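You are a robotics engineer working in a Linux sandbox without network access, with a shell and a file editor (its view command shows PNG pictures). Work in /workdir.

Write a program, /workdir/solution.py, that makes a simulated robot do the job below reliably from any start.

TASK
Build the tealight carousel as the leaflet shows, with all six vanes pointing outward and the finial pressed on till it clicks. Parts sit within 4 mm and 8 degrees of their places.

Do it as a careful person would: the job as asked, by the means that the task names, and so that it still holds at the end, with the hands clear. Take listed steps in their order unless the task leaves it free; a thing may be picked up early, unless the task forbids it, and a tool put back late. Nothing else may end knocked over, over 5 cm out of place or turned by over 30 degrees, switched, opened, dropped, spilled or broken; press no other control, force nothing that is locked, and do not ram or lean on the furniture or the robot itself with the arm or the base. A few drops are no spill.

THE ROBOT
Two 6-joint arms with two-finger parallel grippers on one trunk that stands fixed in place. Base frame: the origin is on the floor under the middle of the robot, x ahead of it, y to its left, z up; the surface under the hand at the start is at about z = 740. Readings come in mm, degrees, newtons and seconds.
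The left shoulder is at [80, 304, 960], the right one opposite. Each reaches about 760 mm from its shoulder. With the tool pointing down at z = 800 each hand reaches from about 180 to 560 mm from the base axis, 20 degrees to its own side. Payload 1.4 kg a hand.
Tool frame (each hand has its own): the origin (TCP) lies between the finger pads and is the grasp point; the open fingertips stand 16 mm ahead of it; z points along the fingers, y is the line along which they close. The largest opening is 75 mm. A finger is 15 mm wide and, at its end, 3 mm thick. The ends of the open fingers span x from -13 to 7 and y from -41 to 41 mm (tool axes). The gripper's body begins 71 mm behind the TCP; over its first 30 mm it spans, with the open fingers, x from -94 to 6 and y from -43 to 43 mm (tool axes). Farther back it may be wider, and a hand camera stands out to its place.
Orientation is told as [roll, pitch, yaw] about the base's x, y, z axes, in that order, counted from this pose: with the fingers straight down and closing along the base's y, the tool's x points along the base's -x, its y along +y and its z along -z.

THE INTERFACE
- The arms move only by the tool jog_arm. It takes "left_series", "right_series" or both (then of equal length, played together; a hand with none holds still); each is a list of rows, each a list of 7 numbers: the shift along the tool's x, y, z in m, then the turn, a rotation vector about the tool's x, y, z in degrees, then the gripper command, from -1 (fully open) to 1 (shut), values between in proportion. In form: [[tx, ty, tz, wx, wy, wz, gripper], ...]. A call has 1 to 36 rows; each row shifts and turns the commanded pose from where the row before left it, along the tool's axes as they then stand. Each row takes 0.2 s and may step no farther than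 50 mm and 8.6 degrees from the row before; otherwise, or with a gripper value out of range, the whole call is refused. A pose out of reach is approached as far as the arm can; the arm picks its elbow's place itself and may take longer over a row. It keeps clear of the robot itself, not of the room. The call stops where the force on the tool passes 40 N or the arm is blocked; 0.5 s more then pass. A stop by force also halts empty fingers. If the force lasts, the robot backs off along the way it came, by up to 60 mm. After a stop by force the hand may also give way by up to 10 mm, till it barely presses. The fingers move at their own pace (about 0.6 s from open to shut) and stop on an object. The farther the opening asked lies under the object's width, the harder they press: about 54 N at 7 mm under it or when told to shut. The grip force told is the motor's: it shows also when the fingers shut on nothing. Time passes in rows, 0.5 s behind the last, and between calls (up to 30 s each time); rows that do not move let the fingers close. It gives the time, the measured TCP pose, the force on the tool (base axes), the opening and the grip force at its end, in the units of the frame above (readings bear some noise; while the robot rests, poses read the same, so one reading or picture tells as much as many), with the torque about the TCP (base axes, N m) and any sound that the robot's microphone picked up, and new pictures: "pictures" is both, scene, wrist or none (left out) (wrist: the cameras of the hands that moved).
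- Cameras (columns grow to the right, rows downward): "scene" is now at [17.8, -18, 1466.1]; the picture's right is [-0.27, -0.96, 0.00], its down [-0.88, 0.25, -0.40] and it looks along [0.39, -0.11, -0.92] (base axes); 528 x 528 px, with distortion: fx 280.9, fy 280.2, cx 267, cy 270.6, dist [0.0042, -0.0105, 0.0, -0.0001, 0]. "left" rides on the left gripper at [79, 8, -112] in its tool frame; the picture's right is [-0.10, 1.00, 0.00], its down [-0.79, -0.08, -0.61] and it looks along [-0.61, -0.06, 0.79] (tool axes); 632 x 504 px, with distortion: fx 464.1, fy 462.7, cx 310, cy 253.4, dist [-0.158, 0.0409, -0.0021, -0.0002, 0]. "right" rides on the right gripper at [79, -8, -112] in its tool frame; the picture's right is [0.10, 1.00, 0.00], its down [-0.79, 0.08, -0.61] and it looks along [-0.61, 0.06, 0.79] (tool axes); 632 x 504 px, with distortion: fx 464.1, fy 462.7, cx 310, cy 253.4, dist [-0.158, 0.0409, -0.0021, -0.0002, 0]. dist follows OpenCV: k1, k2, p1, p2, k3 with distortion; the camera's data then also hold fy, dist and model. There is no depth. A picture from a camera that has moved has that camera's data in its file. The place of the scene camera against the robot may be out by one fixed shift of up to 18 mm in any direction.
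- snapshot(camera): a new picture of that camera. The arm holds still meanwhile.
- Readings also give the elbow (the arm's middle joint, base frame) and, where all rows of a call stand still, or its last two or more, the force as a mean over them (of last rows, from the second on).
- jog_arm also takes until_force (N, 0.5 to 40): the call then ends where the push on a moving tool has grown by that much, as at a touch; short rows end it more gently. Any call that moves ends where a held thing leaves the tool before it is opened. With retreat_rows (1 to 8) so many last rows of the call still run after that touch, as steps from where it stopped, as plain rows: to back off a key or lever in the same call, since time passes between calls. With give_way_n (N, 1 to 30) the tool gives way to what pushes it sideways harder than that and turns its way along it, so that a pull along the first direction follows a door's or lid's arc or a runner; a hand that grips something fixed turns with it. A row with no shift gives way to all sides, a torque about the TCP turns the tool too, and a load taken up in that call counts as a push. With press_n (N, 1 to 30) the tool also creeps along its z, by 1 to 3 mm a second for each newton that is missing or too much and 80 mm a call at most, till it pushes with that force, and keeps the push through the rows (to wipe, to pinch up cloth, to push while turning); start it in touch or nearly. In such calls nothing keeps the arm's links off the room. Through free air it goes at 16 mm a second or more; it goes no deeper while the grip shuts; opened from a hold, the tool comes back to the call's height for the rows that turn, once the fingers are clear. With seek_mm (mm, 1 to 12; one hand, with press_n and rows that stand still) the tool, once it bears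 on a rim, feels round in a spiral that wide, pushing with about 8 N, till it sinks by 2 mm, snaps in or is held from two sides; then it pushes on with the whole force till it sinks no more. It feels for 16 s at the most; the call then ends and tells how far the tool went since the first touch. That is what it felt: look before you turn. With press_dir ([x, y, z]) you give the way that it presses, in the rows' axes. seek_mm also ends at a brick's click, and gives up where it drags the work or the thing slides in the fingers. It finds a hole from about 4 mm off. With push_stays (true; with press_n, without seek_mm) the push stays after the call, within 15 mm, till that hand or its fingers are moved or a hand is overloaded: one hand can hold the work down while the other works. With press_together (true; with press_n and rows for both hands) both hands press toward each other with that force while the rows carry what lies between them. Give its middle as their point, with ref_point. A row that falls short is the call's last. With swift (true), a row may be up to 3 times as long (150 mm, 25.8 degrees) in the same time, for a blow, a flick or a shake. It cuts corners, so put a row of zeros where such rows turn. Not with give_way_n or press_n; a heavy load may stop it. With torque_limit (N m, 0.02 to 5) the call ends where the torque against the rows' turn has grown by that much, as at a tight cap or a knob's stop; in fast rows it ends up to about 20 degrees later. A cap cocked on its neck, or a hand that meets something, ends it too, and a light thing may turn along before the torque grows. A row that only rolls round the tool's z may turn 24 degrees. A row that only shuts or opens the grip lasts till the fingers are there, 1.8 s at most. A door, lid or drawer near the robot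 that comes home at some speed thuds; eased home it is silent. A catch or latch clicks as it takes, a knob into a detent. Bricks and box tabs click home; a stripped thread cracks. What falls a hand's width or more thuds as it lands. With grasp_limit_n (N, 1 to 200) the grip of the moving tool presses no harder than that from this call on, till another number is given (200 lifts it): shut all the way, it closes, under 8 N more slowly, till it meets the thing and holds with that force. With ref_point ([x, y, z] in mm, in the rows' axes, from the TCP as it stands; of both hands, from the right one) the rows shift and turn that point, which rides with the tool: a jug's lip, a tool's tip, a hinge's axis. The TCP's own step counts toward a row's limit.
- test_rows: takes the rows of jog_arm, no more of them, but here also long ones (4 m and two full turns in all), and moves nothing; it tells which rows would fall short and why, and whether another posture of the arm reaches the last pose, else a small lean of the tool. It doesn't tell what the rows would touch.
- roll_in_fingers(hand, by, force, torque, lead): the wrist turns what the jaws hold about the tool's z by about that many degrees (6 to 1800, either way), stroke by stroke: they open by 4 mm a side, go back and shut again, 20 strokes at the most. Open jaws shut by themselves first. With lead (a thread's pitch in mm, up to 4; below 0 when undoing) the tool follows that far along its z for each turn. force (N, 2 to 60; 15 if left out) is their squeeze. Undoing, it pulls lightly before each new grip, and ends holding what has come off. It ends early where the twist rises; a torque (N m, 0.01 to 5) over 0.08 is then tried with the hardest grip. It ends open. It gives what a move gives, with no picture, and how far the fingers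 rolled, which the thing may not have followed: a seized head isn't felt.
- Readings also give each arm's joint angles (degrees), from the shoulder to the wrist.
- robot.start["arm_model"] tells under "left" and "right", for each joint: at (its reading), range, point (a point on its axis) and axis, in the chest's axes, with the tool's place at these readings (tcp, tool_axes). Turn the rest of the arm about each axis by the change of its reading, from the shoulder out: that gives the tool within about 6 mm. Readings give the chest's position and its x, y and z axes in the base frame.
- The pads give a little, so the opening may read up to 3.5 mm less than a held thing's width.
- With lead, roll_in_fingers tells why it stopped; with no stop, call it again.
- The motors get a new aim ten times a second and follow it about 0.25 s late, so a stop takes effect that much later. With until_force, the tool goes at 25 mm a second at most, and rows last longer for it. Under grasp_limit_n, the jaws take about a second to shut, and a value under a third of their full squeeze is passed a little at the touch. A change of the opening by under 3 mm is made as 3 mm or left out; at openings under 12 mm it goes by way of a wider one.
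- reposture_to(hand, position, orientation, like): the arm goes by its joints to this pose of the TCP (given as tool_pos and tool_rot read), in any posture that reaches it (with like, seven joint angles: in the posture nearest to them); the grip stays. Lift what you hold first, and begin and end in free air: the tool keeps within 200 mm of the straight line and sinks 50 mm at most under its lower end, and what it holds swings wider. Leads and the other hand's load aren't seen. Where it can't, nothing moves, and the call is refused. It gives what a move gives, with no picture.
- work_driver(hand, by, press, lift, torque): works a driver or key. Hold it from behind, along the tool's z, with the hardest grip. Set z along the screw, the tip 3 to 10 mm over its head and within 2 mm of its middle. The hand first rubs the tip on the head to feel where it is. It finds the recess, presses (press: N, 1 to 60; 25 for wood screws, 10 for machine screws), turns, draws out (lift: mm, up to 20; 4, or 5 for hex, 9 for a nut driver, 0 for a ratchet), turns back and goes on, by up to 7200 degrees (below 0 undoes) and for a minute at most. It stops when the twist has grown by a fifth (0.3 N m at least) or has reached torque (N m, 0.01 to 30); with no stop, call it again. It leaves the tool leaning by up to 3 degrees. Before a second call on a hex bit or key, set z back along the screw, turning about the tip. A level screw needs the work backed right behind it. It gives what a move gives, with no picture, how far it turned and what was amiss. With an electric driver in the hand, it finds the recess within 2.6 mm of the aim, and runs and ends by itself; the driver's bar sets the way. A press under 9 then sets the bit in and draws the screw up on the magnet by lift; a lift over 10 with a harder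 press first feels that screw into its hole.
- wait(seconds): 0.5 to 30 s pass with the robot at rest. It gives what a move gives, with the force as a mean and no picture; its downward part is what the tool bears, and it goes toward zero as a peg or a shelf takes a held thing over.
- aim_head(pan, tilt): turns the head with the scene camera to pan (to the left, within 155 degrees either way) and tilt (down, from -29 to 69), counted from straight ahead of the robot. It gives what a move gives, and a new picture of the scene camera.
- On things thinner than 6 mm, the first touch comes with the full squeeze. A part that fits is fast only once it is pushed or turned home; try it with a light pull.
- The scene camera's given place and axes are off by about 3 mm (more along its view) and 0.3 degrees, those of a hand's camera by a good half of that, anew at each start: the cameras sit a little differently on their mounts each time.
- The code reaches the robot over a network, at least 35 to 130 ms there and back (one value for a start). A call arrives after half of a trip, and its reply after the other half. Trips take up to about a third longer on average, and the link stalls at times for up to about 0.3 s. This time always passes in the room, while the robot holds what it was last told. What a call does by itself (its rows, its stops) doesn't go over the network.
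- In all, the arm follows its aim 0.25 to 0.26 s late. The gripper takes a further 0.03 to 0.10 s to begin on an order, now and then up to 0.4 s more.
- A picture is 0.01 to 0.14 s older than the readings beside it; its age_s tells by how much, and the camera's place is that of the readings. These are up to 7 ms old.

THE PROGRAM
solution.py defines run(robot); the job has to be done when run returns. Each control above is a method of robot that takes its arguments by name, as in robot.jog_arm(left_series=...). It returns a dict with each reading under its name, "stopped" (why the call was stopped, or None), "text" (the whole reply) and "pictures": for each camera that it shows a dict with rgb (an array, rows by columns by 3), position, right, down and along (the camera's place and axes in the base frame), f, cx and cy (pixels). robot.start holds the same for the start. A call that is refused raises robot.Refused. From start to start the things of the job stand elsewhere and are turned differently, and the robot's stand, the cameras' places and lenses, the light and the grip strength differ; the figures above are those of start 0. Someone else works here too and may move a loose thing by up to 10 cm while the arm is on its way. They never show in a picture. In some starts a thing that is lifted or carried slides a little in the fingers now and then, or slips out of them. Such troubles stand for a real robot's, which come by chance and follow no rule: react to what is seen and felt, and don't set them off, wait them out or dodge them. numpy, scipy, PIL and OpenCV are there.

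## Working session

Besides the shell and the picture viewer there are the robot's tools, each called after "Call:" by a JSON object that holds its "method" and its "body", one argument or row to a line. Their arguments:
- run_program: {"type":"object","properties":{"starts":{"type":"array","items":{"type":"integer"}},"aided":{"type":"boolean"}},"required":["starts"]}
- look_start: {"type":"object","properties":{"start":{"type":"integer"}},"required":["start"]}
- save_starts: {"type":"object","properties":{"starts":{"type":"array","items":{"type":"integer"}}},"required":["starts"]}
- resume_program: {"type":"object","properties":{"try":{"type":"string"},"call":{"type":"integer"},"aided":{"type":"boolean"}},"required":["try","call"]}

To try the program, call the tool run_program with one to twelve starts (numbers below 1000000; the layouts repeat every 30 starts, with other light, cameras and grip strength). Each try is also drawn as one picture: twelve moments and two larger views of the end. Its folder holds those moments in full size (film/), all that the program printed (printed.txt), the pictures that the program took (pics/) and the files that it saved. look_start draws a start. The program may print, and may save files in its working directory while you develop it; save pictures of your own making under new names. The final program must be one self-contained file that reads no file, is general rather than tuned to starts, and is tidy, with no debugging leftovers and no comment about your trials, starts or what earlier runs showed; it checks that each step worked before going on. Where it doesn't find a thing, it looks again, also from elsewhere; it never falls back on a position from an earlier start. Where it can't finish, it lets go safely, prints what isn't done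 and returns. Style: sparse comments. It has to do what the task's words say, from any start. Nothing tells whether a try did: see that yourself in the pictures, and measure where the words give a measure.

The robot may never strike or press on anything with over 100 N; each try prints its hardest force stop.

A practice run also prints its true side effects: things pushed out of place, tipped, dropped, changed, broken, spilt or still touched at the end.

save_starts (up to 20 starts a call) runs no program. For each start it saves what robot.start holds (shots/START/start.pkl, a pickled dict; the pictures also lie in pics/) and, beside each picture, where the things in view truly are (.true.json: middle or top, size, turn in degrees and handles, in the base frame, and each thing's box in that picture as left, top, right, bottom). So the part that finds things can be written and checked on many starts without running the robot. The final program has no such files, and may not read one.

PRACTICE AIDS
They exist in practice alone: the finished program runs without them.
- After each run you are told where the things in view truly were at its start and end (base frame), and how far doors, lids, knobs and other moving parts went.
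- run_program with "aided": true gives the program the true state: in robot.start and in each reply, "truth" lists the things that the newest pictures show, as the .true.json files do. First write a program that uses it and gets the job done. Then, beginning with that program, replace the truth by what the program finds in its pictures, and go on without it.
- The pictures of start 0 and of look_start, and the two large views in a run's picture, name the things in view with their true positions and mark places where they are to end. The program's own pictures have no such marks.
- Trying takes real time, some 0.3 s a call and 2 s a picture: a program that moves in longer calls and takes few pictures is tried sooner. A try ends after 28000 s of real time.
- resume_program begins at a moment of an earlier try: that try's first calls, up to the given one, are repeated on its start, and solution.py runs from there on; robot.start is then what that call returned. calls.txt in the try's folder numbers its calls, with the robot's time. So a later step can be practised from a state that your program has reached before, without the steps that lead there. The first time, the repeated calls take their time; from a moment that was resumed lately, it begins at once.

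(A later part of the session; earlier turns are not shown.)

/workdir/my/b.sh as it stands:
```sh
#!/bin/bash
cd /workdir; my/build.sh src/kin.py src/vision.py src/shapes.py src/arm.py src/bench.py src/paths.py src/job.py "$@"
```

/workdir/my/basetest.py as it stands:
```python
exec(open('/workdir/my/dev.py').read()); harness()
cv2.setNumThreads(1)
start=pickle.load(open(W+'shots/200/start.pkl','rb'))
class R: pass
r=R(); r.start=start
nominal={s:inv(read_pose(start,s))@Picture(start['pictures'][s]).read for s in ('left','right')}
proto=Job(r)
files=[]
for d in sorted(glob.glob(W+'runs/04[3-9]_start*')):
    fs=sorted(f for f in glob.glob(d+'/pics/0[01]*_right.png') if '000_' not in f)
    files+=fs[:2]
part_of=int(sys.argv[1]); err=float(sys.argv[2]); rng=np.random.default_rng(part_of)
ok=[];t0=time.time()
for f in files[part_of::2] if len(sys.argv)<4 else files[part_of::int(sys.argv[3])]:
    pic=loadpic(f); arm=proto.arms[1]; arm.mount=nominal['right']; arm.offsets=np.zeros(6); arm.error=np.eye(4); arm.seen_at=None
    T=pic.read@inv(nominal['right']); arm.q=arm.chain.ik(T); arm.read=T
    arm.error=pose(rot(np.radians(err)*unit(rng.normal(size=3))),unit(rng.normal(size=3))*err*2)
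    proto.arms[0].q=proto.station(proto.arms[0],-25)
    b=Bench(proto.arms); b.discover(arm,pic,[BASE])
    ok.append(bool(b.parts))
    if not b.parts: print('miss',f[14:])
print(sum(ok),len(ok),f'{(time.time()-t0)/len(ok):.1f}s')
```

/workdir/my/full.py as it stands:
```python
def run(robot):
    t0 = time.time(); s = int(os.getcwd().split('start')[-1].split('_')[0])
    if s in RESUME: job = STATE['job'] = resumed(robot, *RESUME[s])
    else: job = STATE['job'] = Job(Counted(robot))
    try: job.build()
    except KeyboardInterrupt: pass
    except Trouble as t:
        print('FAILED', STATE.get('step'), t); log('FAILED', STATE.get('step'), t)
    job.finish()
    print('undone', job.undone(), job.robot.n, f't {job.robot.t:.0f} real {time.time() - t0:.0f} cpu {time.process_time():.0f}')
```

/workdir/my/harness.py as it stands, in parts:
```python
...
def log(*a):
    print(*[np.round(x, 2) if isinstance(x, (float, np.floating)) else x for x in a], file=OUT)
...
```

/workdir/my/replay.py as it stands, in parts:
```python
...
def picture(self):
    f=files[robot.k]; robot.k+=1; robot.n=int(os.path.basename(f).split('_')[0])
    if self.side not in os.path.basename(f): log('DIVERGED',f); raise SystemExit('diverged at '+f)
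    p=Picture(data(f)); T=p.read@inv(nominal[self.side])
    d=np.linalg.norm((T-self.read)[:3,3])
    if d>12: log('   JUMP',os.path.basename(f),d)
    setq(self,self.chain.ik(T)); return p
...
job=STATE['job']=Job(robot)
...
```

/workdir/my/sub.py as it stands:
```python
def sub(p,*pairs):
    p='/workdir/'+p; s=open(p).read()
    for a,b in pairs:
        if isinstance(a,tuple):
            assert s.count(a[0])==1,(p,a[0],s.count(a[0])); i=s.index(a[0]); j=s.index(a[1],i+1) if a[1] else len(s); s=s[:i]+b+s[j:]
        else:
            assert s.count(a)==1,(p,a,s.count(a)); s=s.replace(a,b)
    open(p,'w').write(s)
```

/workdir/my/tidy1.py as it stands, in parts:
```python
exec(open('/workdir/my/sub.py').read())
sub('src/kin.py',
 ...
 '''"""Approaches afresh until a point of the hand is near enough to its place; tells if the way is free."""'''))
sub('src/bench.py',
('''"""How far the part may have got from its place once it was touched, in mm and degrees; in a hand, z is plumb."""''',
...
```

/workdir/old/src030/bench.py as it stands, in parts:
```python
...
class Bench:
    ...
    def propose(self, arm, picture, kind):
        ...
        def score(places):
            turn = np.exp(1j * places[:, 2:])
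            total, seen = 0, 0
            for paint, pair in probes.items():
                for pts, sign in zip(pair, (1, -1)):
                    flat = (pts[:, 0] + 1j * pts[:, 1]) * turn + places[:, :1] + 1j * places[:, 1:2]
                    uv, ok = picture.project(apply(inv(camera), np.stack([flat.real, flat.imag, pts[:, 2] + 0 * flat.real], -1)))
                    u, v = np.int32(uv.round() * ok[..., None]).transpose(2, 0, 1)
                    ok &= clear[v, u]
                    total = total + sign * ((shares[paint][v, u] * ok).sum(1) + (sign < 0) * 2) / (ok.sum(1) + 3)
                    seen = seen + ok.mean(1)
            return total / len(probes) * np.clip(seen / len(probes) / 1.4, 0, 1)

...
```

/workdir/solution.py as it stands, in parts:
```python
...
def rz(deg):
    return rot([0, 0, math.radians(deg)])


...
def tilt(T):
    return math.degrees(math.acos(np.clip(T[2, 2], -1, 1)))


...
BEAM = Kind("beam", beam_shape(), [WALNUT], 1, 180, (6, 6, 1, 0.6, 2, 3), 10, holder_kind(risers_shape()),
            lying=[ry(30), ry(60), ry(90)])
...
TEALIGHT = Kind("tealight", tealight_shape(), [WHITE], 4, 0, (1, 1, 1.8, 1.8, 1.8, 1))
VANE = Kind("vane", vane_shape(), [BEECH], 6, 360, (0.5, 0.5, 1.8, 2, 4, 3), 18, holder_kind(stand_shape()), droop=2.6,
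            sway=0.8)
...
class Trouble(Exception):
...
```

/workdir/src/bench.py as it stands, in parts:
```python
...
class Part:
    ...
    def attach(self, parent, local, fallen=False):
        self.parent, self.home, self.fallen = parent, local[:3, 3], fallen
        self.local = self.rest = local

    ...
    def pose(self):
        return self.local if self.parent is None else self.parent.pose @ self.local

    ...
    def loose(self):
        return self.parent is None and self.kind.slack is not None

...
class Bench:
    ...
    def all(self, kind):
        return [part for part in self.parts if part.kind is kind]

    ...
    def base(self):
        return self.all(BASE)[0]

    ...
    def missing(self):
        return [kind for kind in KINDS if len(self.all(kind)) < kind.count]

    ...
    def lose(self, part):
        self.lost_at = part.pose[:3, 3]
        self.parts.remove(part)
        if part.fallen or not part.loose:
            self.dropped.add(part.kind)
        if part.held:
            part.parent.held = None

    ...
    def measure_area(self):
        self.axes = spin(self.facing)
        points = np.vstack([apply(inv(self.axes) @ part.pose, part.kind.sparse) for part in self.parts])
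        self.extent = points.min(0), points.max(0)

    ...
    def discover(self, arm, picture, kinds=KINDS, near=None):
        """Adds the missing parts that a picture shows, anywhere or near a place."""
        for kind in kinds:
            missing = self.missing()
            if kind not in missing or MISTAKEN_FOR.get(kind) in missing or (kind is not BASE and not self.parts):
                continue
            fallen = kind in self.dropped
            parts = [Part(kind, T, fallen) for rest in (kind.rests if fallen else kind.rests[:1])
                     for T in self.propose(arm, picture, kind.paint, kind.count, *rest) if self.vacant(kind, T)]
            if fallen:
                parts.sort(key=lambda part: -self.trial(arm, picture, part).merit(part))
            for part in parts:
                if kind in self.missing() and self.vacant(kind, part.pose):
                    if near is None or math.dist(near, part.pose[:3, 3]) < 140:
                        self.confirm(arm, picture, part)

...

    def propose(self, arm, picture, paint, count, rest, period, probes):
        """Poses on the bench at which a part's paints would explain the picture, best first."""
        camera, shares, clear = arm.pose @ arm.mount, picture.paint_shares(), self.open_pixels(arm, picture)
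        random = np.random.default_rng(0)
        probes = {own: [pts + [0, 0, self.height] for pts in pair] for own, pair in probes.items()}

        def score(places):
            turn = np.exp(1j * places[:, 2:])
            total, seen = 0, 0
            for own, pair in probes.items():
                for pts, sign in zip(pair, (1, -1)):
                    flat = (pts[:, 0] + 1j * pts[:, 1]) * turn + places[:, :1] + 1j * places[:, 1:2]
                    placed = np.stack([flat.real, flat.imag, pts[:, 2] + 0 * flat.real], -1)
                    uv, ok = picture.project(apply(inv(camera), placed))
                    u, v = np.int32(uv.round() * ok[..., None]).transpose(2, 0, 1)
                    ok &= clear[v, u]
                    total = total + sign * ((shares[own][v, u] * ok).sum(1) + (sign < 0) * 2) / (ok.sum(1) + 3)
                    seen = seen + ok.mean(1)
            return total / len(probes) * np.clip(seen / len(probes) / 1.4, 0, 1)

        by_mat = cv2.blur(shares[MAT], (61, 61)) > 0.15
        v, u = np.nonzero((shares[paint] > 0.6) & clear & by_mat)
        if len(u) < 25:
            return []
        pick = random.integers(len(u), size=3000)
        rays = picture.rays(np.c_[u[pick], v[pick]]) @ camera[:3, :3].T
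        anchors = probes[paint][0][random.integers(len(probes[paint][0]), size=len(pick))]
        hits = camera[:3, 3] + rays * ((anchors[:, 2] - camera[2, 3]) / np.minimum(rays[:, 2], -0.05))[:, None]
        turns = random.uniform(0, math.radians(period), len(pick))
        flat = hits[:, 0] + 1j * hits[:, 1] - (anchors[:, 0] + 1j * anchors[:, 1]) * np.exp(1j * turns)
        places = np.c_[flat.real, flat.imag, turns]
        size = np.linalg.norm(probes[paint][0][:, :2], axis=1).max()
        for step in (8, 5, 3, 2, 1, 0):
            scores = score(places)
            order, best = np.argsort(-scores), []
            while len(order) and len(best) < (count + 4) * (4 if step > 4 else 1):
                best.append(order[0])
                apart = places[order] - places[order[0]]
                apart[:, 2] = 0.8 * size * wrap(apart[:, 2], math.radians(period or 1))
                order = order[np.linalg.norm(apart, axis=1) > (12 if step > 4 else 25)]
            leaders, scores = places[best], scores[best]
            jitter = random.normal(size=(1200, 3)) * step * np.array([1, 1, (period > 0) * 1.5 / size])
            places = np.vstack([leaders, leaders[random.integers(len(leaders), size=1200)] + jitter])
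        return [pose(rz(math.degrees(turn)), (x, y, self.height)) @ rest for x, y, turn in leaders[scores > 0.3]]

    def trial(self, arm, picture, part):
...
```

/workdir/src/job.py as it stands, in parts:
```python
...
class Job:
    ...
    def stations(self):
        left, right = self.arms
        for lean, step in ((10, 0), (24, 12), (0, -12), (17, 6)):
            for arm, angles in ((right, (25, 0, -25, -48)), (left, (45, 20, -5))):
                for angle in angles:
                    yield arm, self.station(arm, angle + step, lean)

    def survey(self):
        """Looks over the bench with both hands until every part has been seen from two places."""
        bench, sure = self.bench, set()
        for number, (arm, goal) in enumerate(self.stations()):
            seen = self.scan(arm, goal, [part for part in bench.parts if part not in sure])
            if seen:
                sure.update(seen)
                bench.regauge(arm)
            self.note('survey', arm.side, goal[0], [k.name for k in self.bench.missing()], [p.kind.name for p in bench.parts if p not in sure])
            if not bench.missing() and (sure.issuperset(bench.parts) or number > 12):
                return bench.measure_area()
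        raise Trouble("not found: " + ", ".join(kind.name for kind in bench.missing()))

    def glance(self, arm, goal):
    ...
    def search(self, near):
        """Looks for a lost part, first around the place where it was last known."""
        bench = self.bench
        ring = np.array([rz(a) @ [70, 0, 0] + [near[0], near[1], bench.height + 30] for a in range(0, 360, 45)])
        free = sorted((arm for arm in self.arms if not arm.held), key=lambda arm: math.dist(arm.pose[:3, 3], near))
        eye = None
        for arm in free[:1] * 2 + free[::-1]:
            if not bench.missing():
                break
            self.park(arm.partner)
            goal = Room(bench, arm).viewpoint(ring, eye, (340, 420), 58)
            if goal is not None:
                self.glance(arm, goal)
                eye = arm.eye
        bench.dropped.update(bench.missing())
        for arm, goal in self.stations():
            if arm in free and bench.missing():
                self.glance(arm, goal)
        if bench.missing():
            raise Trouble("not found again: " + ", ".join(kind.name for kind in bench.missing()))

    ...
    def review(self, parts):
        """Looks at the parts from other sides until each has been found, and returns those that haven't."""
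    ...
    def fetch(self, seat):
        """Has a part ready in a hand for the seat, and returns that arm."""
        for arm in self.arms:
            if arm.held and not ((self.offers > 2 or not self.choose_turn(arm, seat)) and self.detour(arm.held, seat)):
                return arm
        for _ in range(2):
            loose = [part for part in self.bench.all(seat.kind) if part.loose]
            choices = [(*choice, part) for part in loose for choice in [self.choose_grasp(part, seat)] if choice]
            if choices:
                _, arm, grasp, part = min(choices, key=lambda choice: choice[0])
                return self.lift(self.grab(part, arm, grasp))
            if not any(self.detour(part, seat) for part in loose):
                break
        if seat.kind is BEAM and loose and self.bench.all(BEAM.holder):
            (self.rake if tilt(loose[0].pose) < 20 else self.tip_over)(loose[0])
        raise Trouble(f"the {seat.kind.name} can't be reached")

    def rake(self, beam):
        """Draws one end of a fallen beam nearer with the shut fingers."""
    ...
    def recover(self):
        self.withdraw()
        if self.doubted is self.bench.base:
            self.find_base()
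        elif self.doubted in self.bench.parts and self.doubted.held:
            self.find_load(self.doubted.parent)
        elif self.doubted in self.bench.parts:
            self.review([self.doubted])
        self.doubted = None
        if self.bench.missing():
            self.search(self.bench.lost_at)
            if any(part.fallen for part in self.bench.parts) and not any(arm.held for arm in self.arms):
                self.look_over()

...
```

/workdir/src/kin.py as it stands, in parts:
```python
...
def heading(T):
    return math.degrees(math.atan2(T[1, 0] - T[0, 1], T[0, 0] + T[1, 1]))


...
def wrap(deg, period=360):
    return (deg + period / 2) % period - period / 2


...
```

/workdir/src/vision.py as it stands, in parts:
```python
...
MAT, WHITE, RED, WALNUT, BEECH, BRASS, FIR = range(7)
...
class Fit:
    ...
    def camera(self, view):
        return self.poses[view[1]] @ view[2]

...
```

```bash
cd /workdir && cat > my/basetest2.py <<'EOF'
import sys
variant=sys.argv[1]
s=open('/workdir/my/basetest.py').read()
pre,post=s.split("start=pickle.load",1)
exec(pre)
src=open(W+'src/bench.py').read()
k,thr=[float(x) for x in variant.split(',')]
src=src.replace("        random = np.random.default_rng(0)\n        probes = {own","        random = np.random.default_rng(0)\n        if not self.parts and %d:\n            shares = shares.copy(); shares[BRASS] = cv2.GaussianBlur(cv2.dilate(shares[BRASS], np.ones((%d,%d),np.uint8)),(0,0),%f)\n        probes = {own"%(k,k,k,max(k/3,0.1)))
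src=src.replace("scores > 0.3","scores > %f"%thr)
exec(src)
for err in (0,3,5):
    sys.argv=['',0,str(err),1]
    exec(("start=pickle.load"+post).replace("    if not b.parts: print('miss',f[14:])","    if b.parts and (abs(wrap(heading(b.base.pose)-90,180))>15 or abs(b.height-749)>40): print('odd',f[14:],heading(b.base.pose),b.height)").replace("print(sum(ok)","print(variant,err,sum(ok)"))
EOF
(python3 my/basetest2.py 0,0.12 > /tmp/a0.txt & python3 my/basetest2.py 5,0.12 > /tmp/a1.txt; wait; cat /tmp/a0.txt /tmp/a1.txt)
```

```text
odd 043_start110/pics/002_right.png -178.87715205785025 747.9161328646123
odd 043_start110/pics/005_right.png 1.114483839007205 747.7789903456679
odd 043_start23/pics/002_right.png 179.24068430717637 751.525383313356
odd 043_start23/pics/005_right.png -2.2131729332042296 751.5573737758558
odd 043_start28/pics/002_right.png -0.7797322739619529 745.7575236861669
odd 043_start28/pics/005_right.png 0.19792735286857097 746.0756854290539
odd 043_start57/pics/002_right.png -0.8720153059170378 744.3636575751555
odd 043_start57/pics/005_right.png 1.6541501033705623 744.6517967449968
odd 043_start65/pics/002_right.png 177.8121011296316 745.3217146137318
odd 043_start65/pics/005_right.png -0.4421759011215473 745.7203845122344
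odd 043_start69/pics/002_right.png 178.0953364395668 747.5605537352125
odd 043_start69/pics/005_right.png 177.89404517740599 747.8744674380861
odd 043_start72/pics/002_right.png 178.02751244612452 743.2542494430572
odd 043_start72/pics/005_right.png 0.5314293162004012 743.184196589908
odd 043_start73/pics/002_right.png 178.79960617095995 746.9818047647905
odd 043_start73/pics/005_right.png 177.48749519966594 747.9161265747545
odd 043_start79/pics/002_right.png 179.86221114310155 746.8689880584423
odd 043_start79/pics/005_right.png -179.34443719853428 746.904552872695
odd 043_start83/pics/002_right.png 178.68597540769974 748.0303128645738
odd 043_start83/pics/005_right.png -2.2395559666972473 748.109628425162
odd 043_start88/pics/003_right.png 179.27866239599626 745.5858738245205
odd 043_start88/pics/006_right.png 0.43461569594429283 746.1395287701044
odd 043_start94/pics/002_right.png 1.2907056228769533 744.4913515136366
odd 043_start94/pics/005_right.png 2.442411471288553 744.5486461337639
odd 045_start0/pics/002_right.png 3.316141050354626 747.808702608779
odd 045_start0/pics/005_right.png -176.07084371925907 747.8129657438876
odd 045_start1/pics/002_right.png 177.1322109970586 745.8050412581515
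odd 045_start1/pics/005_right.png -2.2356015974308394 746.7246112302425
odd 045_start110/pics/002_right.png -178.88217950981866 747.8853317313365
odd 045_start2/pics/002_right.png 179.19106779166515 746.1649367495206
odd 045_start2/pics/005_right.png 179.61764980103635 745.8916875803974
odd 045_start3/pics/002_right.png -178.6922506782112 744.1298634533632
odd 045_start3/pics/005_right.png -176.72567624875208 744.1831137444861
odd 045_start57/pics/002_right.png -0.8440779174388895 744.3249008076415
odd 045_start57/pics/005_right.png -178.38979040595464 744.5353949668101
odd 045_start65/pics/002_right.png 177.80981302194957 745.3930108065402
odd 045_start65/pics/005_right.png 179.61382810359441 745.6389617016304
odd 046_start0/pics/002_right.png 3.356996662708025 747.8069630916385
odd 046_start0/pics/005_right.png -176.21817021266128 747.8515128209795
odd 046_start120/pics/002_right.png 3.184848162155191 746.6083021621464
odd 046_start120/pics/005_right.png 4.152289729789462 746.8189149852166
odd 046_start121/pics/006_right.png 178.06921474814692 744.1687942063027
odd 046_start122/pics/002_right.png -0.7763676727366313 748.6000030203471
odd 046_start122/pics/005_right.png -0.41435549672592153 748.9815850814184
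odd 046_start123/pics/004_right.png 1.300872756122699 746.0665243610877
odd 046_start123/pics/007_right.png 3.1263755408520644 746.256362571094
odd 046_start57/pics/002_right.png -0.780539762651789 744.3466473746369
odd 046_start57/pics/005_right.png 1.6712859216691385 744.3853978220994
odd 046_start79/pics/002_right.png -179.99776504738222 746.6988419202956
odd 046_start79/pics/005_right.png 2.69802416066694 746.5931946984396
odd 046_start94/pics/002_right.png 1.2803899623319976 744.4938267890467
odd 046_start94/pics/005_right.png -177.6042505644672 744.6428220904589
odd 047_start200/pics/002_right.png -178.62116839493683 748.9166618568854
odd 047_start200/pics/005_right.png 177.41754913848175 749.1080602277681
odd 047_start201/pics/002_right.png 1.810150386627213 745.1857119930423
odd 047_start201/pics/005_right.png 4.005325081188134 745.1122041687834
odd 047_start202/pics/002_right.png -179.9065687273985 746.1571384970127
odd 047_start202/pics/005_right.png 1.47303257739378 746.2974995341682
odd 047_start203/pics/003_right.png 178.4923360785743 748.0294194903481
odd 047_start203/pics/006_right.png 177.47967075814393 748.1038275810812
odd 047_start204/pics/002_right.png -177.21850351852666 744.2083041459778
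odd 047_start204/pics/005_right.png 3.810167473832035 744.716262900685
odd 047_start205/pics/003_right.png -1.0681155980496244 749.5531632636067
odd 047_start206/pics/002_right.png -179.326998437392 746.8782630950077
odd 047_start206/pics/005_right.png -178.14922951428693 747.1073957019042
odd 047_start207/pics/002_right.png 179.15057406448358 744.9241560842443
odd 047_start207/pics/005_right.png 1.6611900255087126 744.9882479382616
odd 047_start208/pics/002_right.png 179.3756569514115 746.9738728543222
odd 047_start208/pics/005_right.png -179.31419588953435 747.246773315426
odd 047_start209/pics/002_right.png 3.428427749517957 747.9817741159665
odd 047_start209/pics/005_right.png -178.40226132362568 748.0283146248619
odd 047_start210/pics/002_right.png -176.97329620875675 745.5186966994158
odd 047_start210/pics/005_right.png 4.310216614358877 745.669411870075
odd 047_start211/pics/002_right.png 177.47384712510402 747.2727968314575
odd 047_start211/pics/005_right.png 178.3000148292125 747.7754779353521
0,0.12 0.0 75 80 0.4s
odd 043_start110/pics/002_right.png -1.9719419766072457 745.3965232118629
odd 043_start110/pics/005_right.png 179.73246339478493 748.1498143848463
odd 043_start23/pics/005_right.png -1.6199773639602897 749.8438011821736
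odd 043_start28/pics/002_right.png 178.8646072077772 745.5690483359676
odd 043_start28/pics/005_right.png 2.299290993689645 743.3854440876263
odd 043_start57/pics/002_right.png -1.5528624715084882 741.2736564251218
odd 043_start57/pics/005_right.png 0.399983695452096 741.2879441737012
odd 043_start65/pics/002_right.png 174.85639750917917 743.9972475145323
odd 043_start65/pics/005_right.png 1.1296719453675952 747.3026054910333
odd 043_start69/pics/002_right.png 176.8166905225685 749.8564188472559
odd 043_start69/pics/005_right.png 175.98733761741457 747.1763309554349
odd 043_start72/pics/002_right.png 174.99947986896112 741.6094893035081
odd 043_start72/pics/005_right.png 1.5694618007360919 746.981962798963
odd 043_start73/pics/002_right.png 179.68074495219665 743.2745250841771
odd 043_start73/pics/005_right.png 179.2091581754367 744.808912641146
odd 043_start79/pics/002_right.png -178.23482054389967 745.2926951266354
odd 043_start83/pics/002_right.png -178.76596807270622 744.0900758653571
odd 043_start83/pics/005_right.png 174.32829096844503 744.7634157848069
odd 043_start88/pics/003_right.png 176.78066256063053 748.217439457545
odd 043_start88/pics/006_right.png 0.2913921805872066 745.8454772953311
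odd 043_start94/pics/002_right.png -0.03413168933418436 741.6929551881501
odd 043_start94/pics/005_right.png 4.147162658834818 741.7632275944476
odd 045_start0/pics/002_right.png 5.618065707982908 744.4989819698817
odd 045_start0/pics/005_right.png 7.230771973750097 752.0327944686469
odd 045_start1/pics/002_right.png 179.50048613112423 747.1249354720932
odd 045_start110/pics/002_right.png 177.7077180170518 746.2402406809031
odd 045_start2/pics/002_right.png 179.00298131538295 743.3341241420137
odd 045_start2/pics/005_right.png -179.30481531078146 748.3301892297882
odd 045_start23/pics/005_right.png 1.3624011079095664 750.1114123463157
odd 045_start3/pics/002_right.png 179.2579380020489 741.7271638046756
odd 045_start3/pics/005_right.png 4.89293370729589 740.7078597447459
odd 045_start57/pics/002_right.png 1.8830514687936253 746.007769872069
odd 045_start57/pics/005_right.png 4.7202551595392945 744.362917358527
odd 045_start65/pics/002_right.png 0.6704847083153225 743.2120719565821
odd 045_start65/pics/005_right.png -1.9451234018104924 747.3651271101381
odd 046_start0/pics/005_right.png 5.6234758202731445 748.5776702177266
odd 046_start120/pics/002_right.png 0.8183587654173665 745.457947945835
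odd 046_start120/pics/005_right.png 6.414515112774224 748.2544966618096
odd 046_start121/pics/003_right.png 178.0942082561493 746.0215849781396
odd 046_start121/pics/006_right.png 176.82683030993294 744.7173429203955
odd 046_start122/pics/002_right.png 2.4914535542122778 748.8968169598182
odd 046_start122/pics/005_right.png -178.10621546848375 751.8510745411567
odd 046_start123/pics/004_right.png 3.735814002357819 744.8829795171156
odd 046_start123/pics/007_right.png 6.205940464950244 743.8791805580526
odd 046_start57/pics/002_right.png -3.9837674471909965 745.161104581184
odd 046_start57/pics/005_right.png -179.13224079197954 746.9396265573138
odd 046_start79/pics/002_right.png 176.85958196473374 747.9436069557387
odd 046_start79/pics/005_right.png -178.05885014679126 745.891978321104
odd 046_start94/pics/002_right.png -2.3358485328613234 747.6858313561045
odd 046_start94/pics/005_right.png -0.43975869346540386 747.574467905297
odd 047_start200/pics/005_right.png -1.5451756274466812 749.751904318516
odd 047_start201/pics/002_right.png 1.4044385995008033 746.1613148981792
odd 047_start201/pics/005_right.png 2.552764206124659 741.76962991581
odd 047_start202/pics/002_right.png 0.16265886007280028 749.4046128908757
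odd 047_start202/pics/005_right.png 2.208421035332043 747.4619191319281
odd 047_start203/pics/003_right.png 178.59555855587507 746.0757481659562
odd 047_start203/pics/006_right.png -179.93895402275623 748.3151145657235
odd 047_start204/pics/002_right.png -173.55099884282816 743.3824579717816
odd 047_start204/pics/005_right.png -177.94576743746092 744.6639120396158
odd 047_start205/pics/003_right.png 178.99508519832898 746.1361508817017
odd 047_start206/pics/002_right.png 177.08387358822776 750.5413930235354
odd 047_start206/pics/005_right.png -174.800978988524 747.1916311658207
odd 047_start207/pics/002_right.png 177.99191817581308 745.6345850831065
odd 047_start207/pics/005_right.png -178.68051232671763 746.9712392492196
odd 047_start208/pics/002_right.png -2.6255003584151164 744.0598760718142
odd 047_start208/pics/005_right.png 177.8458605057884 743.4685805982589
odd 047_start209/pics/002_right.png 2.2476337322156645 747.9495476623989
odd 047_start210/pics/002_right.png -176.36534562191002 748.5152270740606
odd 047_start210/pics/005_right.png 4.741488176499959 746.0412127228142
odd 047_start211/pics/002_right.png -179.48154560349462 743.9598090931798
odd 047_start211/pics/005_right.png -0.18132143364347011 747.2539868181061
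0,0.12 3.0 71 80 0.4s
odd 043_start110/pics/002_right.png 176.2131373089389 743.7799427677076
odd 043_start110/pics/005_right.png -179.85256566557354 748.467490960685
odd 043_start23/pics/002_right.png 3.97357784629849 754.9440861314649
odd 043_start23/pics/005_right.png 178.63906412411092 748.762752518397
odd 043_start28/pics/002_right.png -1.294296647609266 745.4584870158377
odd 043_start28/pics/005_right.png 2.4292429170030854 741.5679102316569
odd 043_start57/pics/002_right.png -1.9059069634192933 739.2181691455675
odd 043_start57/pics/005_right.png -0.13406675334413384 739.0515682582745
odd 043_start65/pics/002_right.png 172.5959689982917 743.1202464551804
odd 043_start65/pics/005_right.png 2.026003373983534 748.3629239814184
odd 043_start69/pics/005_right.png 173.77978934903754 746.6983260822012
odd 043_start72/pics/002_right.png 172.77283315028893 740.510421282117
odd 043_start72/pics/005_right.png -177.94550721122442 749.5452715028176
odd 043_start73/pics/002_right.png 179.59891371684978 740.8178059725943
odd 043_start73/pics/005_right.png 0.6746079972386223 742.7434375908693
odd 043_start79/pics/002_right.png -176.7325403789823 744.21272996352
odd 043_start79/pics/005_right.png -179.71986795192151 745.3126244621394
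odd 043_start83/pics/002_right.png -176.96690061613054 741.4802389468629
odd 043_start83/pics/005_right.png 172.08285362623704 742.4962211548283
odd 043_start88/pics/003_right.png -4.471293315257295 749.9998566195076
odd 043_start88/pics/006_right.png 5.288305259732915 745.8139357208123
odd 043_start94/pics/005_right.png 5.718878184556196 739.8958974335612
odd 045_start0/pics/002_right.png 7.06780552347512 742.2913041730426
odd 045_start0/pics/005_right.png 9.518668889686674 754.8568671550852
odd 045_start1/pics/002_right.png -179.25777945927683 748.0106815474252
odd 045_start1/pics/005_right.png 173.13106128731482 753.9638059439939
odd 045_start110/pics/002_right.png 175.57411051592757 745.1220751768772
odd 045_start110/pics/005_right.png -179.11419523041323 747.8380606812881
odd 045_start2/pics/002_right.png 178.83876071673436 741.4626921729975
odd 045_start2/pics/005_right.png -178.57639150227658 749.951441423066
odd 045_start23/pics/005_right.png -176.41043617221683 749.066508681002
odd 045_start3/pics/002_right.png 178.06887304614125 740.1254416510719
odd 045_start57/pics/002_right.png -176.21612929900388 747.1239024515476
odd 045_start57/pics/005_right.png 7.0007012109542135 744.2465228777311
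odd 045_start65/pics/002_right.png 2.694392974160676 741.7922619633187
odd 045_start65/pics/005_right.png -177.17243853803276 748.5263048643801
odd 046_start0/pics/002_right.png -1.8070881536236347 747.5102192336684
odd 046_start0/pics/005_right.png 6.844168164653532 749.0728654072448
odd 046_start120/pics/002_right.png -0.4987228139807326 744.6168918607632
odd 046_start120/pics/005_right.png 8.251527053451747 749.2138318134274
odd 046_start121/pics/003_right.png 178.74455783079532 747.4221237293731
odd 046_start121/pics/006_right.png 176.11703845150714 745.0944900108572
odd 046_start122/pics/005_right.png 3.5500090889585154 753.7553951530072
odd 046_start123/pics/004_right.png 5.901811110031667 744.0900675185076
odd 046_start123/pics/007_right.png 7.962212995143961 742.2991309211499
odd 046_start57/pics/002_right.png -6.61704793326236 745.7111202264973
odd 046_start57/pics/005_right.png -179.7136858697589 748.65329253014
odd 046_start79/pics/002_right.png 174.82679120000998 748.7990756175329
odd 046_start79/pics/005_right.png -177.2648867702398 745.5146233321335
odd 046_start94/pics/002_right.png 175.57026158945266 749.7996845580187
odd 046_start94/pics/005_right.png 177.7467314776478 749.5657970838188
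odd 047_start200/pics/005_right.png -2.232764973395192 750.2037883024695
odd 047_start201/pics/002_right.png 1.237890767946653 746.8049307239309
odd 047_start201/pics/005_right.png 1.6546964814817966 739.5355212427318
odd 047_start202/pics/002_right.png 0.35134991968697904 751.5150919874308
odd 047_start202/pics/005_right.png 3.0559402367344566 748.2535103514914
odd 047_start203/pics/003_right.png -1.4965336320126958 744.7787342027441
odd 047_start203/pics/006_right.png 1.558912340375808 748.4940864246896
odd 047_start204/pics/002_right.png -171.1774758816724 742.8215830742976
odd 047_start204/pics/005_right.png -179.11731774052222 744.6515987730488
odd 047_start205/pics/003_right.png -4.719795775260568 745.0968921803683
odd 047_start205/pics/005_right.png -179.71463350672778 745.1449095924261
< truncated lines 211-244 >
...right.png 0.5685684993126564 746.1411500811803
odd 043_start94/pics/002_right.png -178.98086574999934 744.4614835254188
odd 043_start94/pics/005_right.png -177.22624397785813 744.5690606824795
odd 045_start0/pics/002_right.png 3.2326705848722366 747.809036965448
odd 045_start0/pics/005_right.png 4.05686074221533 747.7969651934316
odd 045_start1/pics/002_right.png 177.28749785095494 745.8045494824607
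odd 045_start1/pics/005_right.png -2.0111949876381834 746.7142807692202
odd 045_start110/pics/002_right.png 1.281678480873777 747.8207096185249
odd 045_start110/pics/005_right.png 1.132167233605926 747.6539079529202
odd 045_start2/pics/002_right.png 179.53642352436344 746.1548599768589
odd 045_start23/pics/005_right.png -2.3282055062893874 751.5341207243931
odd 045_start3/pics/002_right.png -178.7950051197526 744.1299214621774
odd 045_start3/pics/005_right.png -176.78483503650574 744.1706195820706
odd 045_start57/pics/002_right.png -0.8188087732351361 744.3242345353184
odd 045_start57/pics/005_right.png -178.31440698627347 744.525860768952
odd 045_start65/pics/002_right.png 177.77609720204848 745.3789483267944
odd 045_start65/pics/005_right.png 179.7195293787623 745.6328129312052
odd 046_start0/pics/002_right.png 3.224595786309261 747.803535292166
odd 046_start0/pics/005_right.png -175.96191108793352 747.8473400773429
odd 046_start120/pics/002_right.png -176.7380909267127 746.6382239266995
odd 046_start120/pics/005_right.png 4.130323027582913 746.8148513535383
odd 046_start121/pics/006_right.png 177.78617819306743 744.1602052699774
odd 046_start122/pics/002_right.png -1.0392980404488337 748.5984780421801
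odd 046_start122/pics/005_right.png -0.26816605598442916 748.9820792237889
odd 046_start123/pics/004_right.png -178.9580987929855 746.0647697533933
odd 046_start123/pics/007_right.png 3.0396571334244578 746.25048044312
odd 046_start57/pics/002_right.png -1.1330090410774247 744.3456065565566
odd 046_start57/pics/005_right.png 1.5841404419853238 744.3800538964058
odd 046_start79/pics/002_right.png -179.93886497498698 746.6924278316654
odd 046_start79/pics/005_right.png -179.0812111245854 746.5221910568753
odd 046_start94/pics/002_right.png -178.77724615816928 744.464607482809
odd 046_start94/pics/005_right.png -177.3833726780202 744.6369307546445
odd 047_start200/pics/002_right.png -178.61002396647993 748.9099914191235
odd 047_start200/pics/005_right.png -0.7607453047969157 749.0173191436265
odd 047_start201/pics/002_right.png 1.7219098949515803 745.1813221774638
odd 047_start201/pics/005_right.png 3.4488307286001962 745.1139353006596
odd 047_start202/pics/002_right.png -179.68663398327152 746.1691262946867
odd 047_start202/pics/005_right.png 1.261900316717528 746.2936389905645
odd 047_start203/pics/003_right.png 178.87565771505228 748.0338772104807
odd 047_start203/pics/006_right.png 177.9196125649679 748.1010666209447
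odd 047_start204/pics/002_right.png -177.15438831649408 744.2217522548449
odd 047_start204/pics/005_right.png -176.15278389231887 744.6897928740028
odd 047_start206/pics/005_right.png -177.90606978137518 747.1137931434806
odd 047_start207/pics/002_right.png 179.16354045367612 744.9186202993533
odd 047_start207/pics/005_right.png -178.31660535560695 745.0226610853506
odd 047_start208/pics/002_right.png 179.43973198459852 746.9676367091294
odd 047_start208/pics/005_right.png -179.165538964938 747.2443592050962
odd 047_start209/pics/002_right.png 3.5917998256608317 747.9818833241983
odd 047_start209/pics/005_right.png 1.680925303515571 748.0230765772337
odd 047_start210/pics/002_right.png -177.06356168842666 745.5159010195515
odd 047_start210/pics/005_right.png 4.349335022930479 745.6597954279158
odd 047_start211/pics/002_right.png 177.62438132635955 747.2687209349632
odd 047_start211/pics/005_right.png 178.2138393932714 747.7753929441327
5,0.12 0.0 74 80 0.4s
odd 043_start110/pics/002_right.png -1.55506299344994 745.3985944326215
odd 043_start110/pics/005_right.png -179.94829569699513 748.155374786367
odd 043_start23/pics/005_right.png -1.5073459994286087 749.8396874352319
odd 043_start28/pics/002_right.png -1.0601122497439124 745.5712192045416
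odd 043_start28/pics/005_right.png 2.4841159730634796 743.3754783706347
odd 043_start57/pics/002_right.png -1.5082239741315522 741.2683723349098
odd 043_start57/pics/005_right.png 0.40319643625247353 741.2825390039396
odd 043_start65/pics/002_right.png 174.8475622247674 744.0007951749109
odd 043_start65/pics/005_right.png -178.8206947685882 747.2820014759703
odd 043_start69/pics/002_right.png 176.96014149262658 749.8645904299339
odd 043_start69/pics/005_right.png 176.07037993024343 747.1793419747298
odd 043_start72/pics/002_right.png 174.6723614713081 741.6035980136704
odd 043_start72/pics/005_right.png 1.5331900984891318 746.97985184052
odd 043_start73/pics/002_right.png 179.50227309524107 743.2835270468896
odd 043_start73/pics/005_right.png 179.27356399159342 744.8049747243933
odd 043_start79/pics/002_right.png -178.05766326065566 745.2912872886083
odd 043_start79/pics/005_right.png 178.18095956132143 746.0009895072565
odd 043_start83/pics/002_right.png -178.71321899650064 744.0939119258894
odd 043_start83/pics/005_right.png 176.8926861345756 744.6408454471748
odd 043_start88/pics/003_right.png -3.0750456633489986 748.2361401725607
odd 043_start88/pics/006_right.png -176.47319053939952 746.0091678524847
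odd 043_start94/pics/002_right.png 0.1405811897452086 741.6993152732415
odd 043_start94/pics/005_right.png 4.370122031481978 741.7565615175126
odd 045_start0/pics/002_right.png 5.561849757143066 744.498068572975
odd 045_start0/pics/005_right.png 7.492102917480687 752.0317156798773
odd 045_start1/pics/002_right.png 179.54012442835514 747.1330148247089
odd 045_start1/pics/005_right.png 175.65926353884177 751.0142032357096
odd 045_start110/pics/002_right.png 177.79089100517027 746.2148515099899
odd 045_start2/pics/002_right.png 179.3330787301168 743.3242639243616
odd 045_start2/pics/005_right.png -179.20277494999198 748.3196278571187
odd 045_start23/pics/005_right.png 1.267466602037675 750.1055498998016
odd 045_start3/pics/002_right.png 179.2274989176089 741.7238384446545
odd 045_start3/pics/005_right.png 5.232758133136443 740.7183600653934
odd 045_start57/pics/002_right.png -178.1754307176979 745.992870627901
odd 045_start57/pics/005_right.png 5.213773410720347 744.3666165198096
odd 045_start65/pics/002_right.png 0.8231611099057994 743.2209018181547
odd 045_start65/pics/005_right.png 2.008647820937835 747.3584769618744
odd 046_start0/pics/002_right.png -0.06917824725517803 747.6249608012716
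odd 046_start0/pics/005_right.png 5.859125850759209 748.5719156523047
odd 046_start120/pics/002_right.png -178.64982371160335 745.4346288559732
odd 046_start120/pics/005_right.png 6.708230452217397 748.2523892352511
odd 046_start121/pics/003_right.png 177.93355544189447 746.0313532196421
odd 046_start121/pics/006_right.png 176.86611792175168 744.7144811558752
odd 046_start122/pics/002_right.png -177.57183490024354 748.9212843456465
odd 046_start122/pics/005_right.png -177.9151687119534 751.848149320425
odd 046_start123/pics/004_right.png 3.774392361349206 744.8734431952397
odd 046_start123/pics/007_right.png 6.356590443918636 743.8812905193297
odd 046_start57/pics/002_right.png -4.368883013335772 745.1577734108553
odd 046_start57/pics/005_right.png -178.86229101244763 746.9379822344764
odd 046_start79/pics/002_right.png 177.07865996621115 747.9806895658928
odd 046_start79/pics/005_right.png -177.87418431659097 745.8844984195786
odd 046_start94/pics/002_right.png 177.8001705578313 747.6505115522572
odd 046_start94/pics/005_right.png 179.88755269027598 747.5881181425628
odd 047_start200/pics/002_right.png -177.21630936961836 749.137284012659
odd 047_start200/pics/005_right.png -1.304076230975926 749.7415853817103
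odd 047_start201/pics/002_right.png 1.3235984680364734 746.1540349613346
odd 047_start201/pics/005_right.png 2.79188687178694 741.761958582573
odd 047_start202/pics/002_right.png -0.11039914014603947 749.3893743526526
odd 047_start202/pics/005_right.png 2.6551796640054004 747.4775451962013
odd 047_start203/pics/003_right.png -1.584006878726508 746.0806633909468
odd 047_start203/pics/006_right.png -179.79328220965348 748.3180787662202
odd 047_start204/pics/002_right.png -173.51511939977343 743.3820568327175
odd 047_start204/pics/005_right.png -177.7078670172105 744.6674400795082
odd 047_start205/pics/003_right.png -179.38576716093078 746.1052120422374
odd 047_start205/pics/005_right.png 178.56043565444847 747.1337491376206
odd 047_start206/pics/002_right.png -174.4941467855727 750.5307752103267
odd 047_start206/pics/005_right.png -174.76712495887307 747.1958138824048
odd 047_start207/pics/002_right.png -1.0003670731557994 745.6042972406216
odd 047_start207/pics/005_right.png -178.51706471596384 746.9664650569216
odd 047_start208/pics/002_right.png -2.8264141802939338 744.0559018901675
odd 047_start208/pics/005_right.png 178.11343246578195 743.4613324152878
odd 047_start209/pics/002_right.png 2.2405291031573533 747.9600429460443
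odd 047_start209/pics/005_right.png -0.4821582833728344 751.9547882951871
odd 047_start210/pics/002_right.png -176.2730316001937 748.5126351417856
odd 047_start210/pics/005_right.png 4.452366956780705 746.0770350201133
odd 047_start211/pics/002_right.png -179.41298734854226 743.9611201348661
odd 047_start211/pics/005_right.png 179.85753715436027 747.246966983164
5,0.12 3.0 77 80 0.4s
odd 043_start110/pics/002_right.png 176.2295294602543 743.8111935956082
odd 043_start110/pics/005_right.png -179.7206375398461 748.4833906781994
odd 043_start23/pics/005_right.png -1.088598215112025 748.721849589776
odd 043_start28/pics/002_right.png 178.67302651640648 745.4424416458368
odd 043_start28/pics/005_right.png 2.4039672240055894 741.5698368147958
odd 043_start57/pics/002_right.png -1.9666947928368994 739.2145744915656
odd 043_start57/pics/005_right.png -1.5562644056125692 739.0316289494464
odd 043_start65/pics/002_right.png 172.65583134229794 743.124675817573
odd 043_start65/pics/005_right.png -177.93451792124625 748.3439111168398
odd 043_start69/pics/002_right.png 178.0322216821716 751.3510190037221
odd 043_start69/pics/005_right.png 174.96931326364333 746.7109371795196
odd 043_start72/pics/002_right.png 172.64267439011198 740.5089603565855
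odd 043_start72/pics/005_right.png -177.66480438157132 749.5464612601282
odd 043_start73/pics/002_right.png 179.56148779863665 740.8238269917608
odd 043_start73/pics/005_right.png -179.42030476519636 742.7491626624243
odd 043_start79/pics/002_right.png 3.2518621825233898 744.0790490342519
odd 043_start79/pics/005_right.png 179.3387709248183 745.3407177269086
odd 043_start83/pics/002_right.png 2.71690467793383 741.5059646661767
odd 043_start83/pics/005_right.png -7.989833202572256 742.5003615632284
odd 043_start88/pics/003_right.png -4.681290142940645 750.000679184847
odd 043_start88/pics/006_right.png -174.52698088180387 745.8566671442132
odd 043_start94/pics/005_right.png -174.09707034851465 739.9377339915023
odd 045_start0/pics/002_right.png 7.156057623129798 742.2914010219026
odd 045_start0/pics/005_right.png 9.640028143262887 754.8590530516603
odd 045_start1/pics/002_right.png -179.14861913657543 748.0209733818645
odd 045_start1/pics/005_right.png 173.2403272454178 753.9682432086581
odd 045_start110/pics/002_right.png 175.67260362633414 745.1263120707258
odd 045_start110/pics/005_right.png -177.63736642341098 747.7661403644946
odd 045_start2/pics/002_right.png 179.36929701228635 741.4524998871398
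odd 045_start2/pics/005_right.png -178.52260334302187 749.949251184907
odd 045_start23/pics/005_right.png 3.5535923179865803 749.1164860767403
odd 045_start3/pics/002_right.png 178.25416740706322 740.1149137396055
odd 045_start3/pics/005_right.png 6.4285680714121 738.4623213141115
odd 045_start57/pics/002_right.png 3.3650692023995523 747.1290565070881
odd 045_start57/pics/005_right.png 7.4687378884850375 744.2513452782804
odd 045_start65/pics/002_right.png 2.9851656108667886 741.782979469071
odd 045_start65/pics/005_right.png -176.11368959747008 748.4293111267546
odd 046_start0/pics/002_right.png -2.0108147885926986 747.5098252421128
odd 046_start0/pics/005_right.png 7.088276241747137 749.0676058547588
odd 046_start120/pics/002_right.png -179.99326282212513 744.6393728815416
odd 046_start120/pics/005_right.png 8.344170051919471 749.2205472140524
odd 046_start121/pics/003_right.png 178.51187133927485 747.4501641470239
odd 046_start121/pics/006_right.png 175.96169225465476 745.0939598089519
odd 046_start122/pics/005_right.png 3.7277550224170053 753.7480309389138
odd 046_start123/pics/004_right.png 5.6662225885427855 744.0922256526123
odd 046_start123/pics/007_right.png 8.303763327730973 742.2985532217659
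odd 046_start57/pics/002_right.png -6.826025061249209 745.7098087635042
odd 046_start57/pics/005_right.png -179.6820851872794 748.6498057498087
odd 046_start79/pics/002_right.png 174.82679120000998 748.7990756175329
odd 046_start79/pics/005_right.png -177.1618916477044 745.4999570062747
odd 046_start94/pics/002_right.png 175.7912207173468 749.7731252081113
odd 046_start94/pics/005_right.png 177.9595993497032 749.5768420134102
odd 047_start200/pics/002_right.png -179.36048697799802 749.348025967419
odd 047_start200/pics/005_right.png -1.8787788513222559 750.199963052443
odd 047_start201/pics/002_right.png 1.0351801237699212 746.8024253125096
odd 047_start201/pics/005_right.png 1.4304286119073075 739.5223700553029
odd 047_start202/pics/002_right.png 0.24504217971137818 751.5352090567768
odd 047_start202/pics/005_right.png 3.0525827157404444 748.2452716128012
odd 047_start203/pics/003_right.png 178.3820349408058 744.7767185054747
odd 047_start203/pics/006_right.png -178.3352423607299 748.4769913693442
odd 047_start204/pics/002_right.png -171.09660993448378 742.8183314993679
odd 047_start204/pics/005_right.png -179.1099794589205 744.656671557621
odd 047_start205/pics/003_right.png -4.369576433003152 744.2285467429596
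odd 047_start205/pics/005_right.png -179.39001850368192 745.1398283192448
odd 047_start206/pics/002_right.png -176.44529659803604 752.9370816249678
odd 047_start206/pics/005_right.png -172.56076585647304 747.2717694304273
odd 047_start207/pics/002_right.png -0.667650315228191 746.1072642256845
odd 047_start207/pics/005_right.png -178.73479249640104 748.251709087259
odd 047_start208/pics/002_right.png -3.941616659422376 742.1140624248945
odd 047_start208/pics/005_right.png 176.26283033895322 740.9268629071682
odd 047_start209/pics/002_right.png 1.4860382362492035 747.9233634841661
odd 047_start209/pics/005_right.png -2.1970578474344253 754.5543910969335
odd 047_start210/pics/002_right.png 4.2787313600871215 750.4475236215637
odd 047_start210/pics/005_right.png 4.846254596548829 746.3129192977019
odd 047_start211/pics/002_right.png 2.427867109659145 741.7489617773199
odd 047_start211/pics/005_right.png -179.13031866751038 746.9140156654717
5,0.12 5.0 76 80 0.4s
```

```bash
cd /workdir && for d in runs/0{29,30,39,42,43,45,46}_start*; do n=$(grep -c " survey " $d/out.txt 2>/dev/null); [ "$n" != "0" ] && echo -n "$n$(grep ' survey ' $d/out.txt | tail -1 | sed 's/.*\] \[//; s/\] *$//; s/'"'"'//g; s/ //g; s/^\(.\)/:\1/') "; done; echo; for s in 200 201 202 203 204 205 206 207 208 209 210 211; do awk '$4=="jog_arm"{j++; if(j>1){print n; exit}} $4=="snapshot"{j=0;n++}' runs/047_start$s/calls.txt; done | tr '\n' ' '
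```

```text
12 6 6 6 6 6 6 7 8 6 6 6 6 6 6 6 6 6 6 6 6 6 6 6 7 6 6 6 6 7 6 6 16:vane 7 6 6 6 6 6 6 8 6 10 8 10 6 7 6 6 6 6 6 6 6 12 6 6 6 8 8 
15 6 6 6 10 6 6 6 6 6 6 12 
```

```bash
cd /workdir && python3 - <<'EOF'
exec(open('/workdir/my/sub.py').read())
sub('src/bench.py',("""        return [pose(rz(math.degrees(turn)), (x, y, self.height)) @ rest for x, y, turn in leaders[scores > 0.3]]
""","""        leaders = leaders[scores > 0.3 / len(probes)]
        return [pose(rz(math.degrees(turn)), (x, y, self.height)) @ rest for x, y, turn in leaders]
"""))
sub('src/job.py',("""        for number, (arm, goal) in enumerate(self.stations()):
""","""        for arm, goal in self.stations():
"""),
("""            if not bench.missing() and (sure.issuperset(bench.parts) or number > 12):
                return bench.measure_area()
        raise Trouble("not found: " + ", ".join(kind.name for kind in bench.missing()))
""","""            if not bench.missing() and sure.issuperset(bench.parts):
                break
        if bench.missing():
            raise Trouble("not found: " + ", ".join(kind.name for kind in bench.missing()))
        bench.measure_area()
"""),
("""        if seat.kind is BEAM and loose and self.bench.all(BEAM.holder):
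            (self.rake if tilt(loose[0].pose) < 20 else self.tip_over)(loose[0])
""","""        if seat.kind is BEAM and loose and self.bench.all(BEAM.holder):
            (self.rake if tilt(loose[0].pose) < 20 else self.tip_over)(loose[0])
        else:
            self.doubted = [*loose, seat.parent][self.attempt % (len(loose) + 1)]
"""),
("""        elif self.doubted in self.bench.parts:
            self.review([self.doubted])
""","""        elif self.doubted in self.bench.parts and self.review([self.doubted]) and self.doubted.loose:
            self.bench.lose(self.doubted)
"""))
EOF
cat > my/phantom.py <<'EOF'
_survey = Job.survey
def survey(self):
    _survey(self)
    s = int(os.getcwd().split('start')[-1].split('_')[0])
    kind = {130: TEALIGHT, 140: VANE}.get(s)
    if kind:
        part = min(self.bench.all(kind), key=lambda p: p.pose[0, 3])
        T = part.pose.copy(); T[:2, 3] = (172, -150) if kind is TEALIGHT else (172, -200)
        part.attach(None, T); log('PHANTOM', kind.name)
Job.survey = survey
EOF
my/b.sh my/harness.py my/stop.py my/phantom.py my/full.py && python3 -c "import ast;ast.parse(open('solution.py').read())" && timeout 500 python3 my/replay.py 047_start200; grep -E "survey" runs/rp_start200/out.txt | head -5
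```

```text
    survey right 25.0 ['base', 'turntable', 'hub', 'beam', 'post', 'tealight', 'vane', 'finial'] [] 
    survey right 0.0 ['base', 'turntable', 'hub', 'beam', 'post', 'tealight', 'vane', 'finial'] [] 
    survey right -25.0 ['turntable', 'hub', 'post', 'tealight', 'finial'] ['beam', 'vane', 'vane', 'vane', 'vane', 'vane', 'vane'] 
    survey right -48.0 ['turntable', 'hub', 'post', 'tealight', 'finial'] [] 
    survey left -45.0 ['post', 'finial'] ['turntable', 'hub', 'post', 'tealight', 'tealight', 'tealight', 'tealight'] 
diverged at /workdir/runs/047_start200/pics/032_left.png
```

```bash
cd /workdir && cat > my/basetest2.py <<'EOF'
import sys
variant=sys.argv[1]
s=open('/workdir/my/basetest.py').read()
pre,post=s.split("start=pickle.load",1)
exec(pre)
src=open(W+'src/bench.py').read()
if 'a' in variant:
    src=src.replace("def score(places):","def score(places, probes):").replace("scores = score(places)","scores = score(places, probes if step < 4 else {paint: probes[paint]})")
if 'b' in variant:
    src=src.replace("        by_mat = cv2.blur(shares[MAT], (61, 61)) > 0.15\n","        by_mat = cv2.blur(shares[MAT], (61, 61)) > -1\n        paint = BRASS\n")
if 'c' in variant:
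    src=src.replace("def score(places):","def score(places, probes):").replace("scores = score(places)","scores = score(places, probes if step < 2 else {paint: probes[paint]})")
exec(src)
for err in (0,3,5):
    sys.argv=['',0,str(err),1]
    exec(("start=pickle.load"+post).replace("    if not b.parts: print('miss',f[14:])","    if b.parts and (abs(wrap(heading(b.base.pose),180))>15 or abs(b.height-749)>40): print('odd',f[14:],heading(b.base.pose),b.height)").replace("print(sum(ok)","print(variant,err,sum(ok)"))
EOF
(python3 my/basetest2.py a > /tmp/a0.txt & python3 my/basetest2.py b > /tmp/a1.txt; wait; python3 my/basetest2.py c > /tmp/a2.txt & python3 my/basetest2.py x > /tmp/a3.txt; wait; cat /tmp/a[0-3].txt | tail -20)
```

```text
a 0.0 70 80 0.4s
a 3.0 69 80 0.4s
a 5.0 70 80 0.4s
b 0.0 78 80 0.4s
b 3.0 77 80 0.4s
b 5.0 79 80 0.4s
c 0.0 67 80 0.4s
c 3.0 65 80 0.4s
c 5.0 65 80 0.4s
x 0.0 75 80 0.4s
x 3.0 71 80 0.4s
x 5.0 73 80 0.4s
```

```bash
cd /workdir && python3 - <<'EOF'
exec(open('/workdir/my/sub.py').read())
sub('src/bench.py',
(("        by_mat = cv2.blur(shares[MAT], (61, 61)) > 0.15\n","        for step in (8, 5, 3, 2, 1, 0):"),
"""        by_mat = cv2.blur(shares[MAT], (61, 61)) > 0.15
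        places = np.zeros((0, 3))
        for paint, (inside, _) in probes.items():
            v, u = np.nonzero((shares[paint] > 0.6) & clear & by_mat)
            if len(u) < 25:
                break
            pick = random.integers(len(u), size=3000)
            rays = picture.rays(np.c_[u[pick], v[pick]]) @ camera[:3, :3].T
            anchors = inside[random.integers(len(inside), size=len(pick))]
            hits = camera[:3, 3] + rays * ((anchors[:, 2] - camera[2, 3]) / np.minimum(rays[:, 2], -0.05))[:, None]
            turns = random.uniform(0, math.radians(period), len(pick))
            flat = hits[:, 0] + 1j * hits[:, 1] - (anchors[:, 0] + 1j * anchors[:, 1]) * np.exp(1j * turns)
            places = np.vstack([places, np.c_[flat.real, flat.imag, turns]])
        if not len(places):
            return []
        size = max(np.linalg.norm(inside[:, :2], axis=1).max() for inside, _ in probes.values())
"""),
("def propose(self, arm, picture, paint, count, rest, period, probes):","def propose(self, arm, picture, count, rest, period, probes):"),
("self.propose(arm, picture, kind.paint, kind.count, *rest)","self.propose(arm, picture, kind.count, *rest)"),
("probes = {own: [pts + [0, 0, self.height] for pts in pair] for own, pair in probes.items()}","probes = {paint: [pts + [0, 0, self.height] for pts in pair] for paint, pair in probes.items()}"),
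("            for own, pair in probes.items():\n","            for paint, pair in probes.items():\n"),
("((shares[own][v, u] * ok)","((shares[paint][v, u] * ok)"))
EOF
python3 my/basetest2.py x; grep -n "propose" my/*.py | cut -c1-80
```

```text
x 0.0 77 80 0.5s
x 3.0 79 80 0.5s
x 5.0 73 80 0.5s
my/basefail.py:5:    Ts=b.propose(arm,pic,BASE.paint,1,*BASE.rests[0]); print(n,
my/show_prop.py:14:        for T in b.propose(a,pic,kind):
my/test_base.py:8:    T=b.propose(a,pic,BASE)[0]; part=Part(BASE,T); b.parts.app
```

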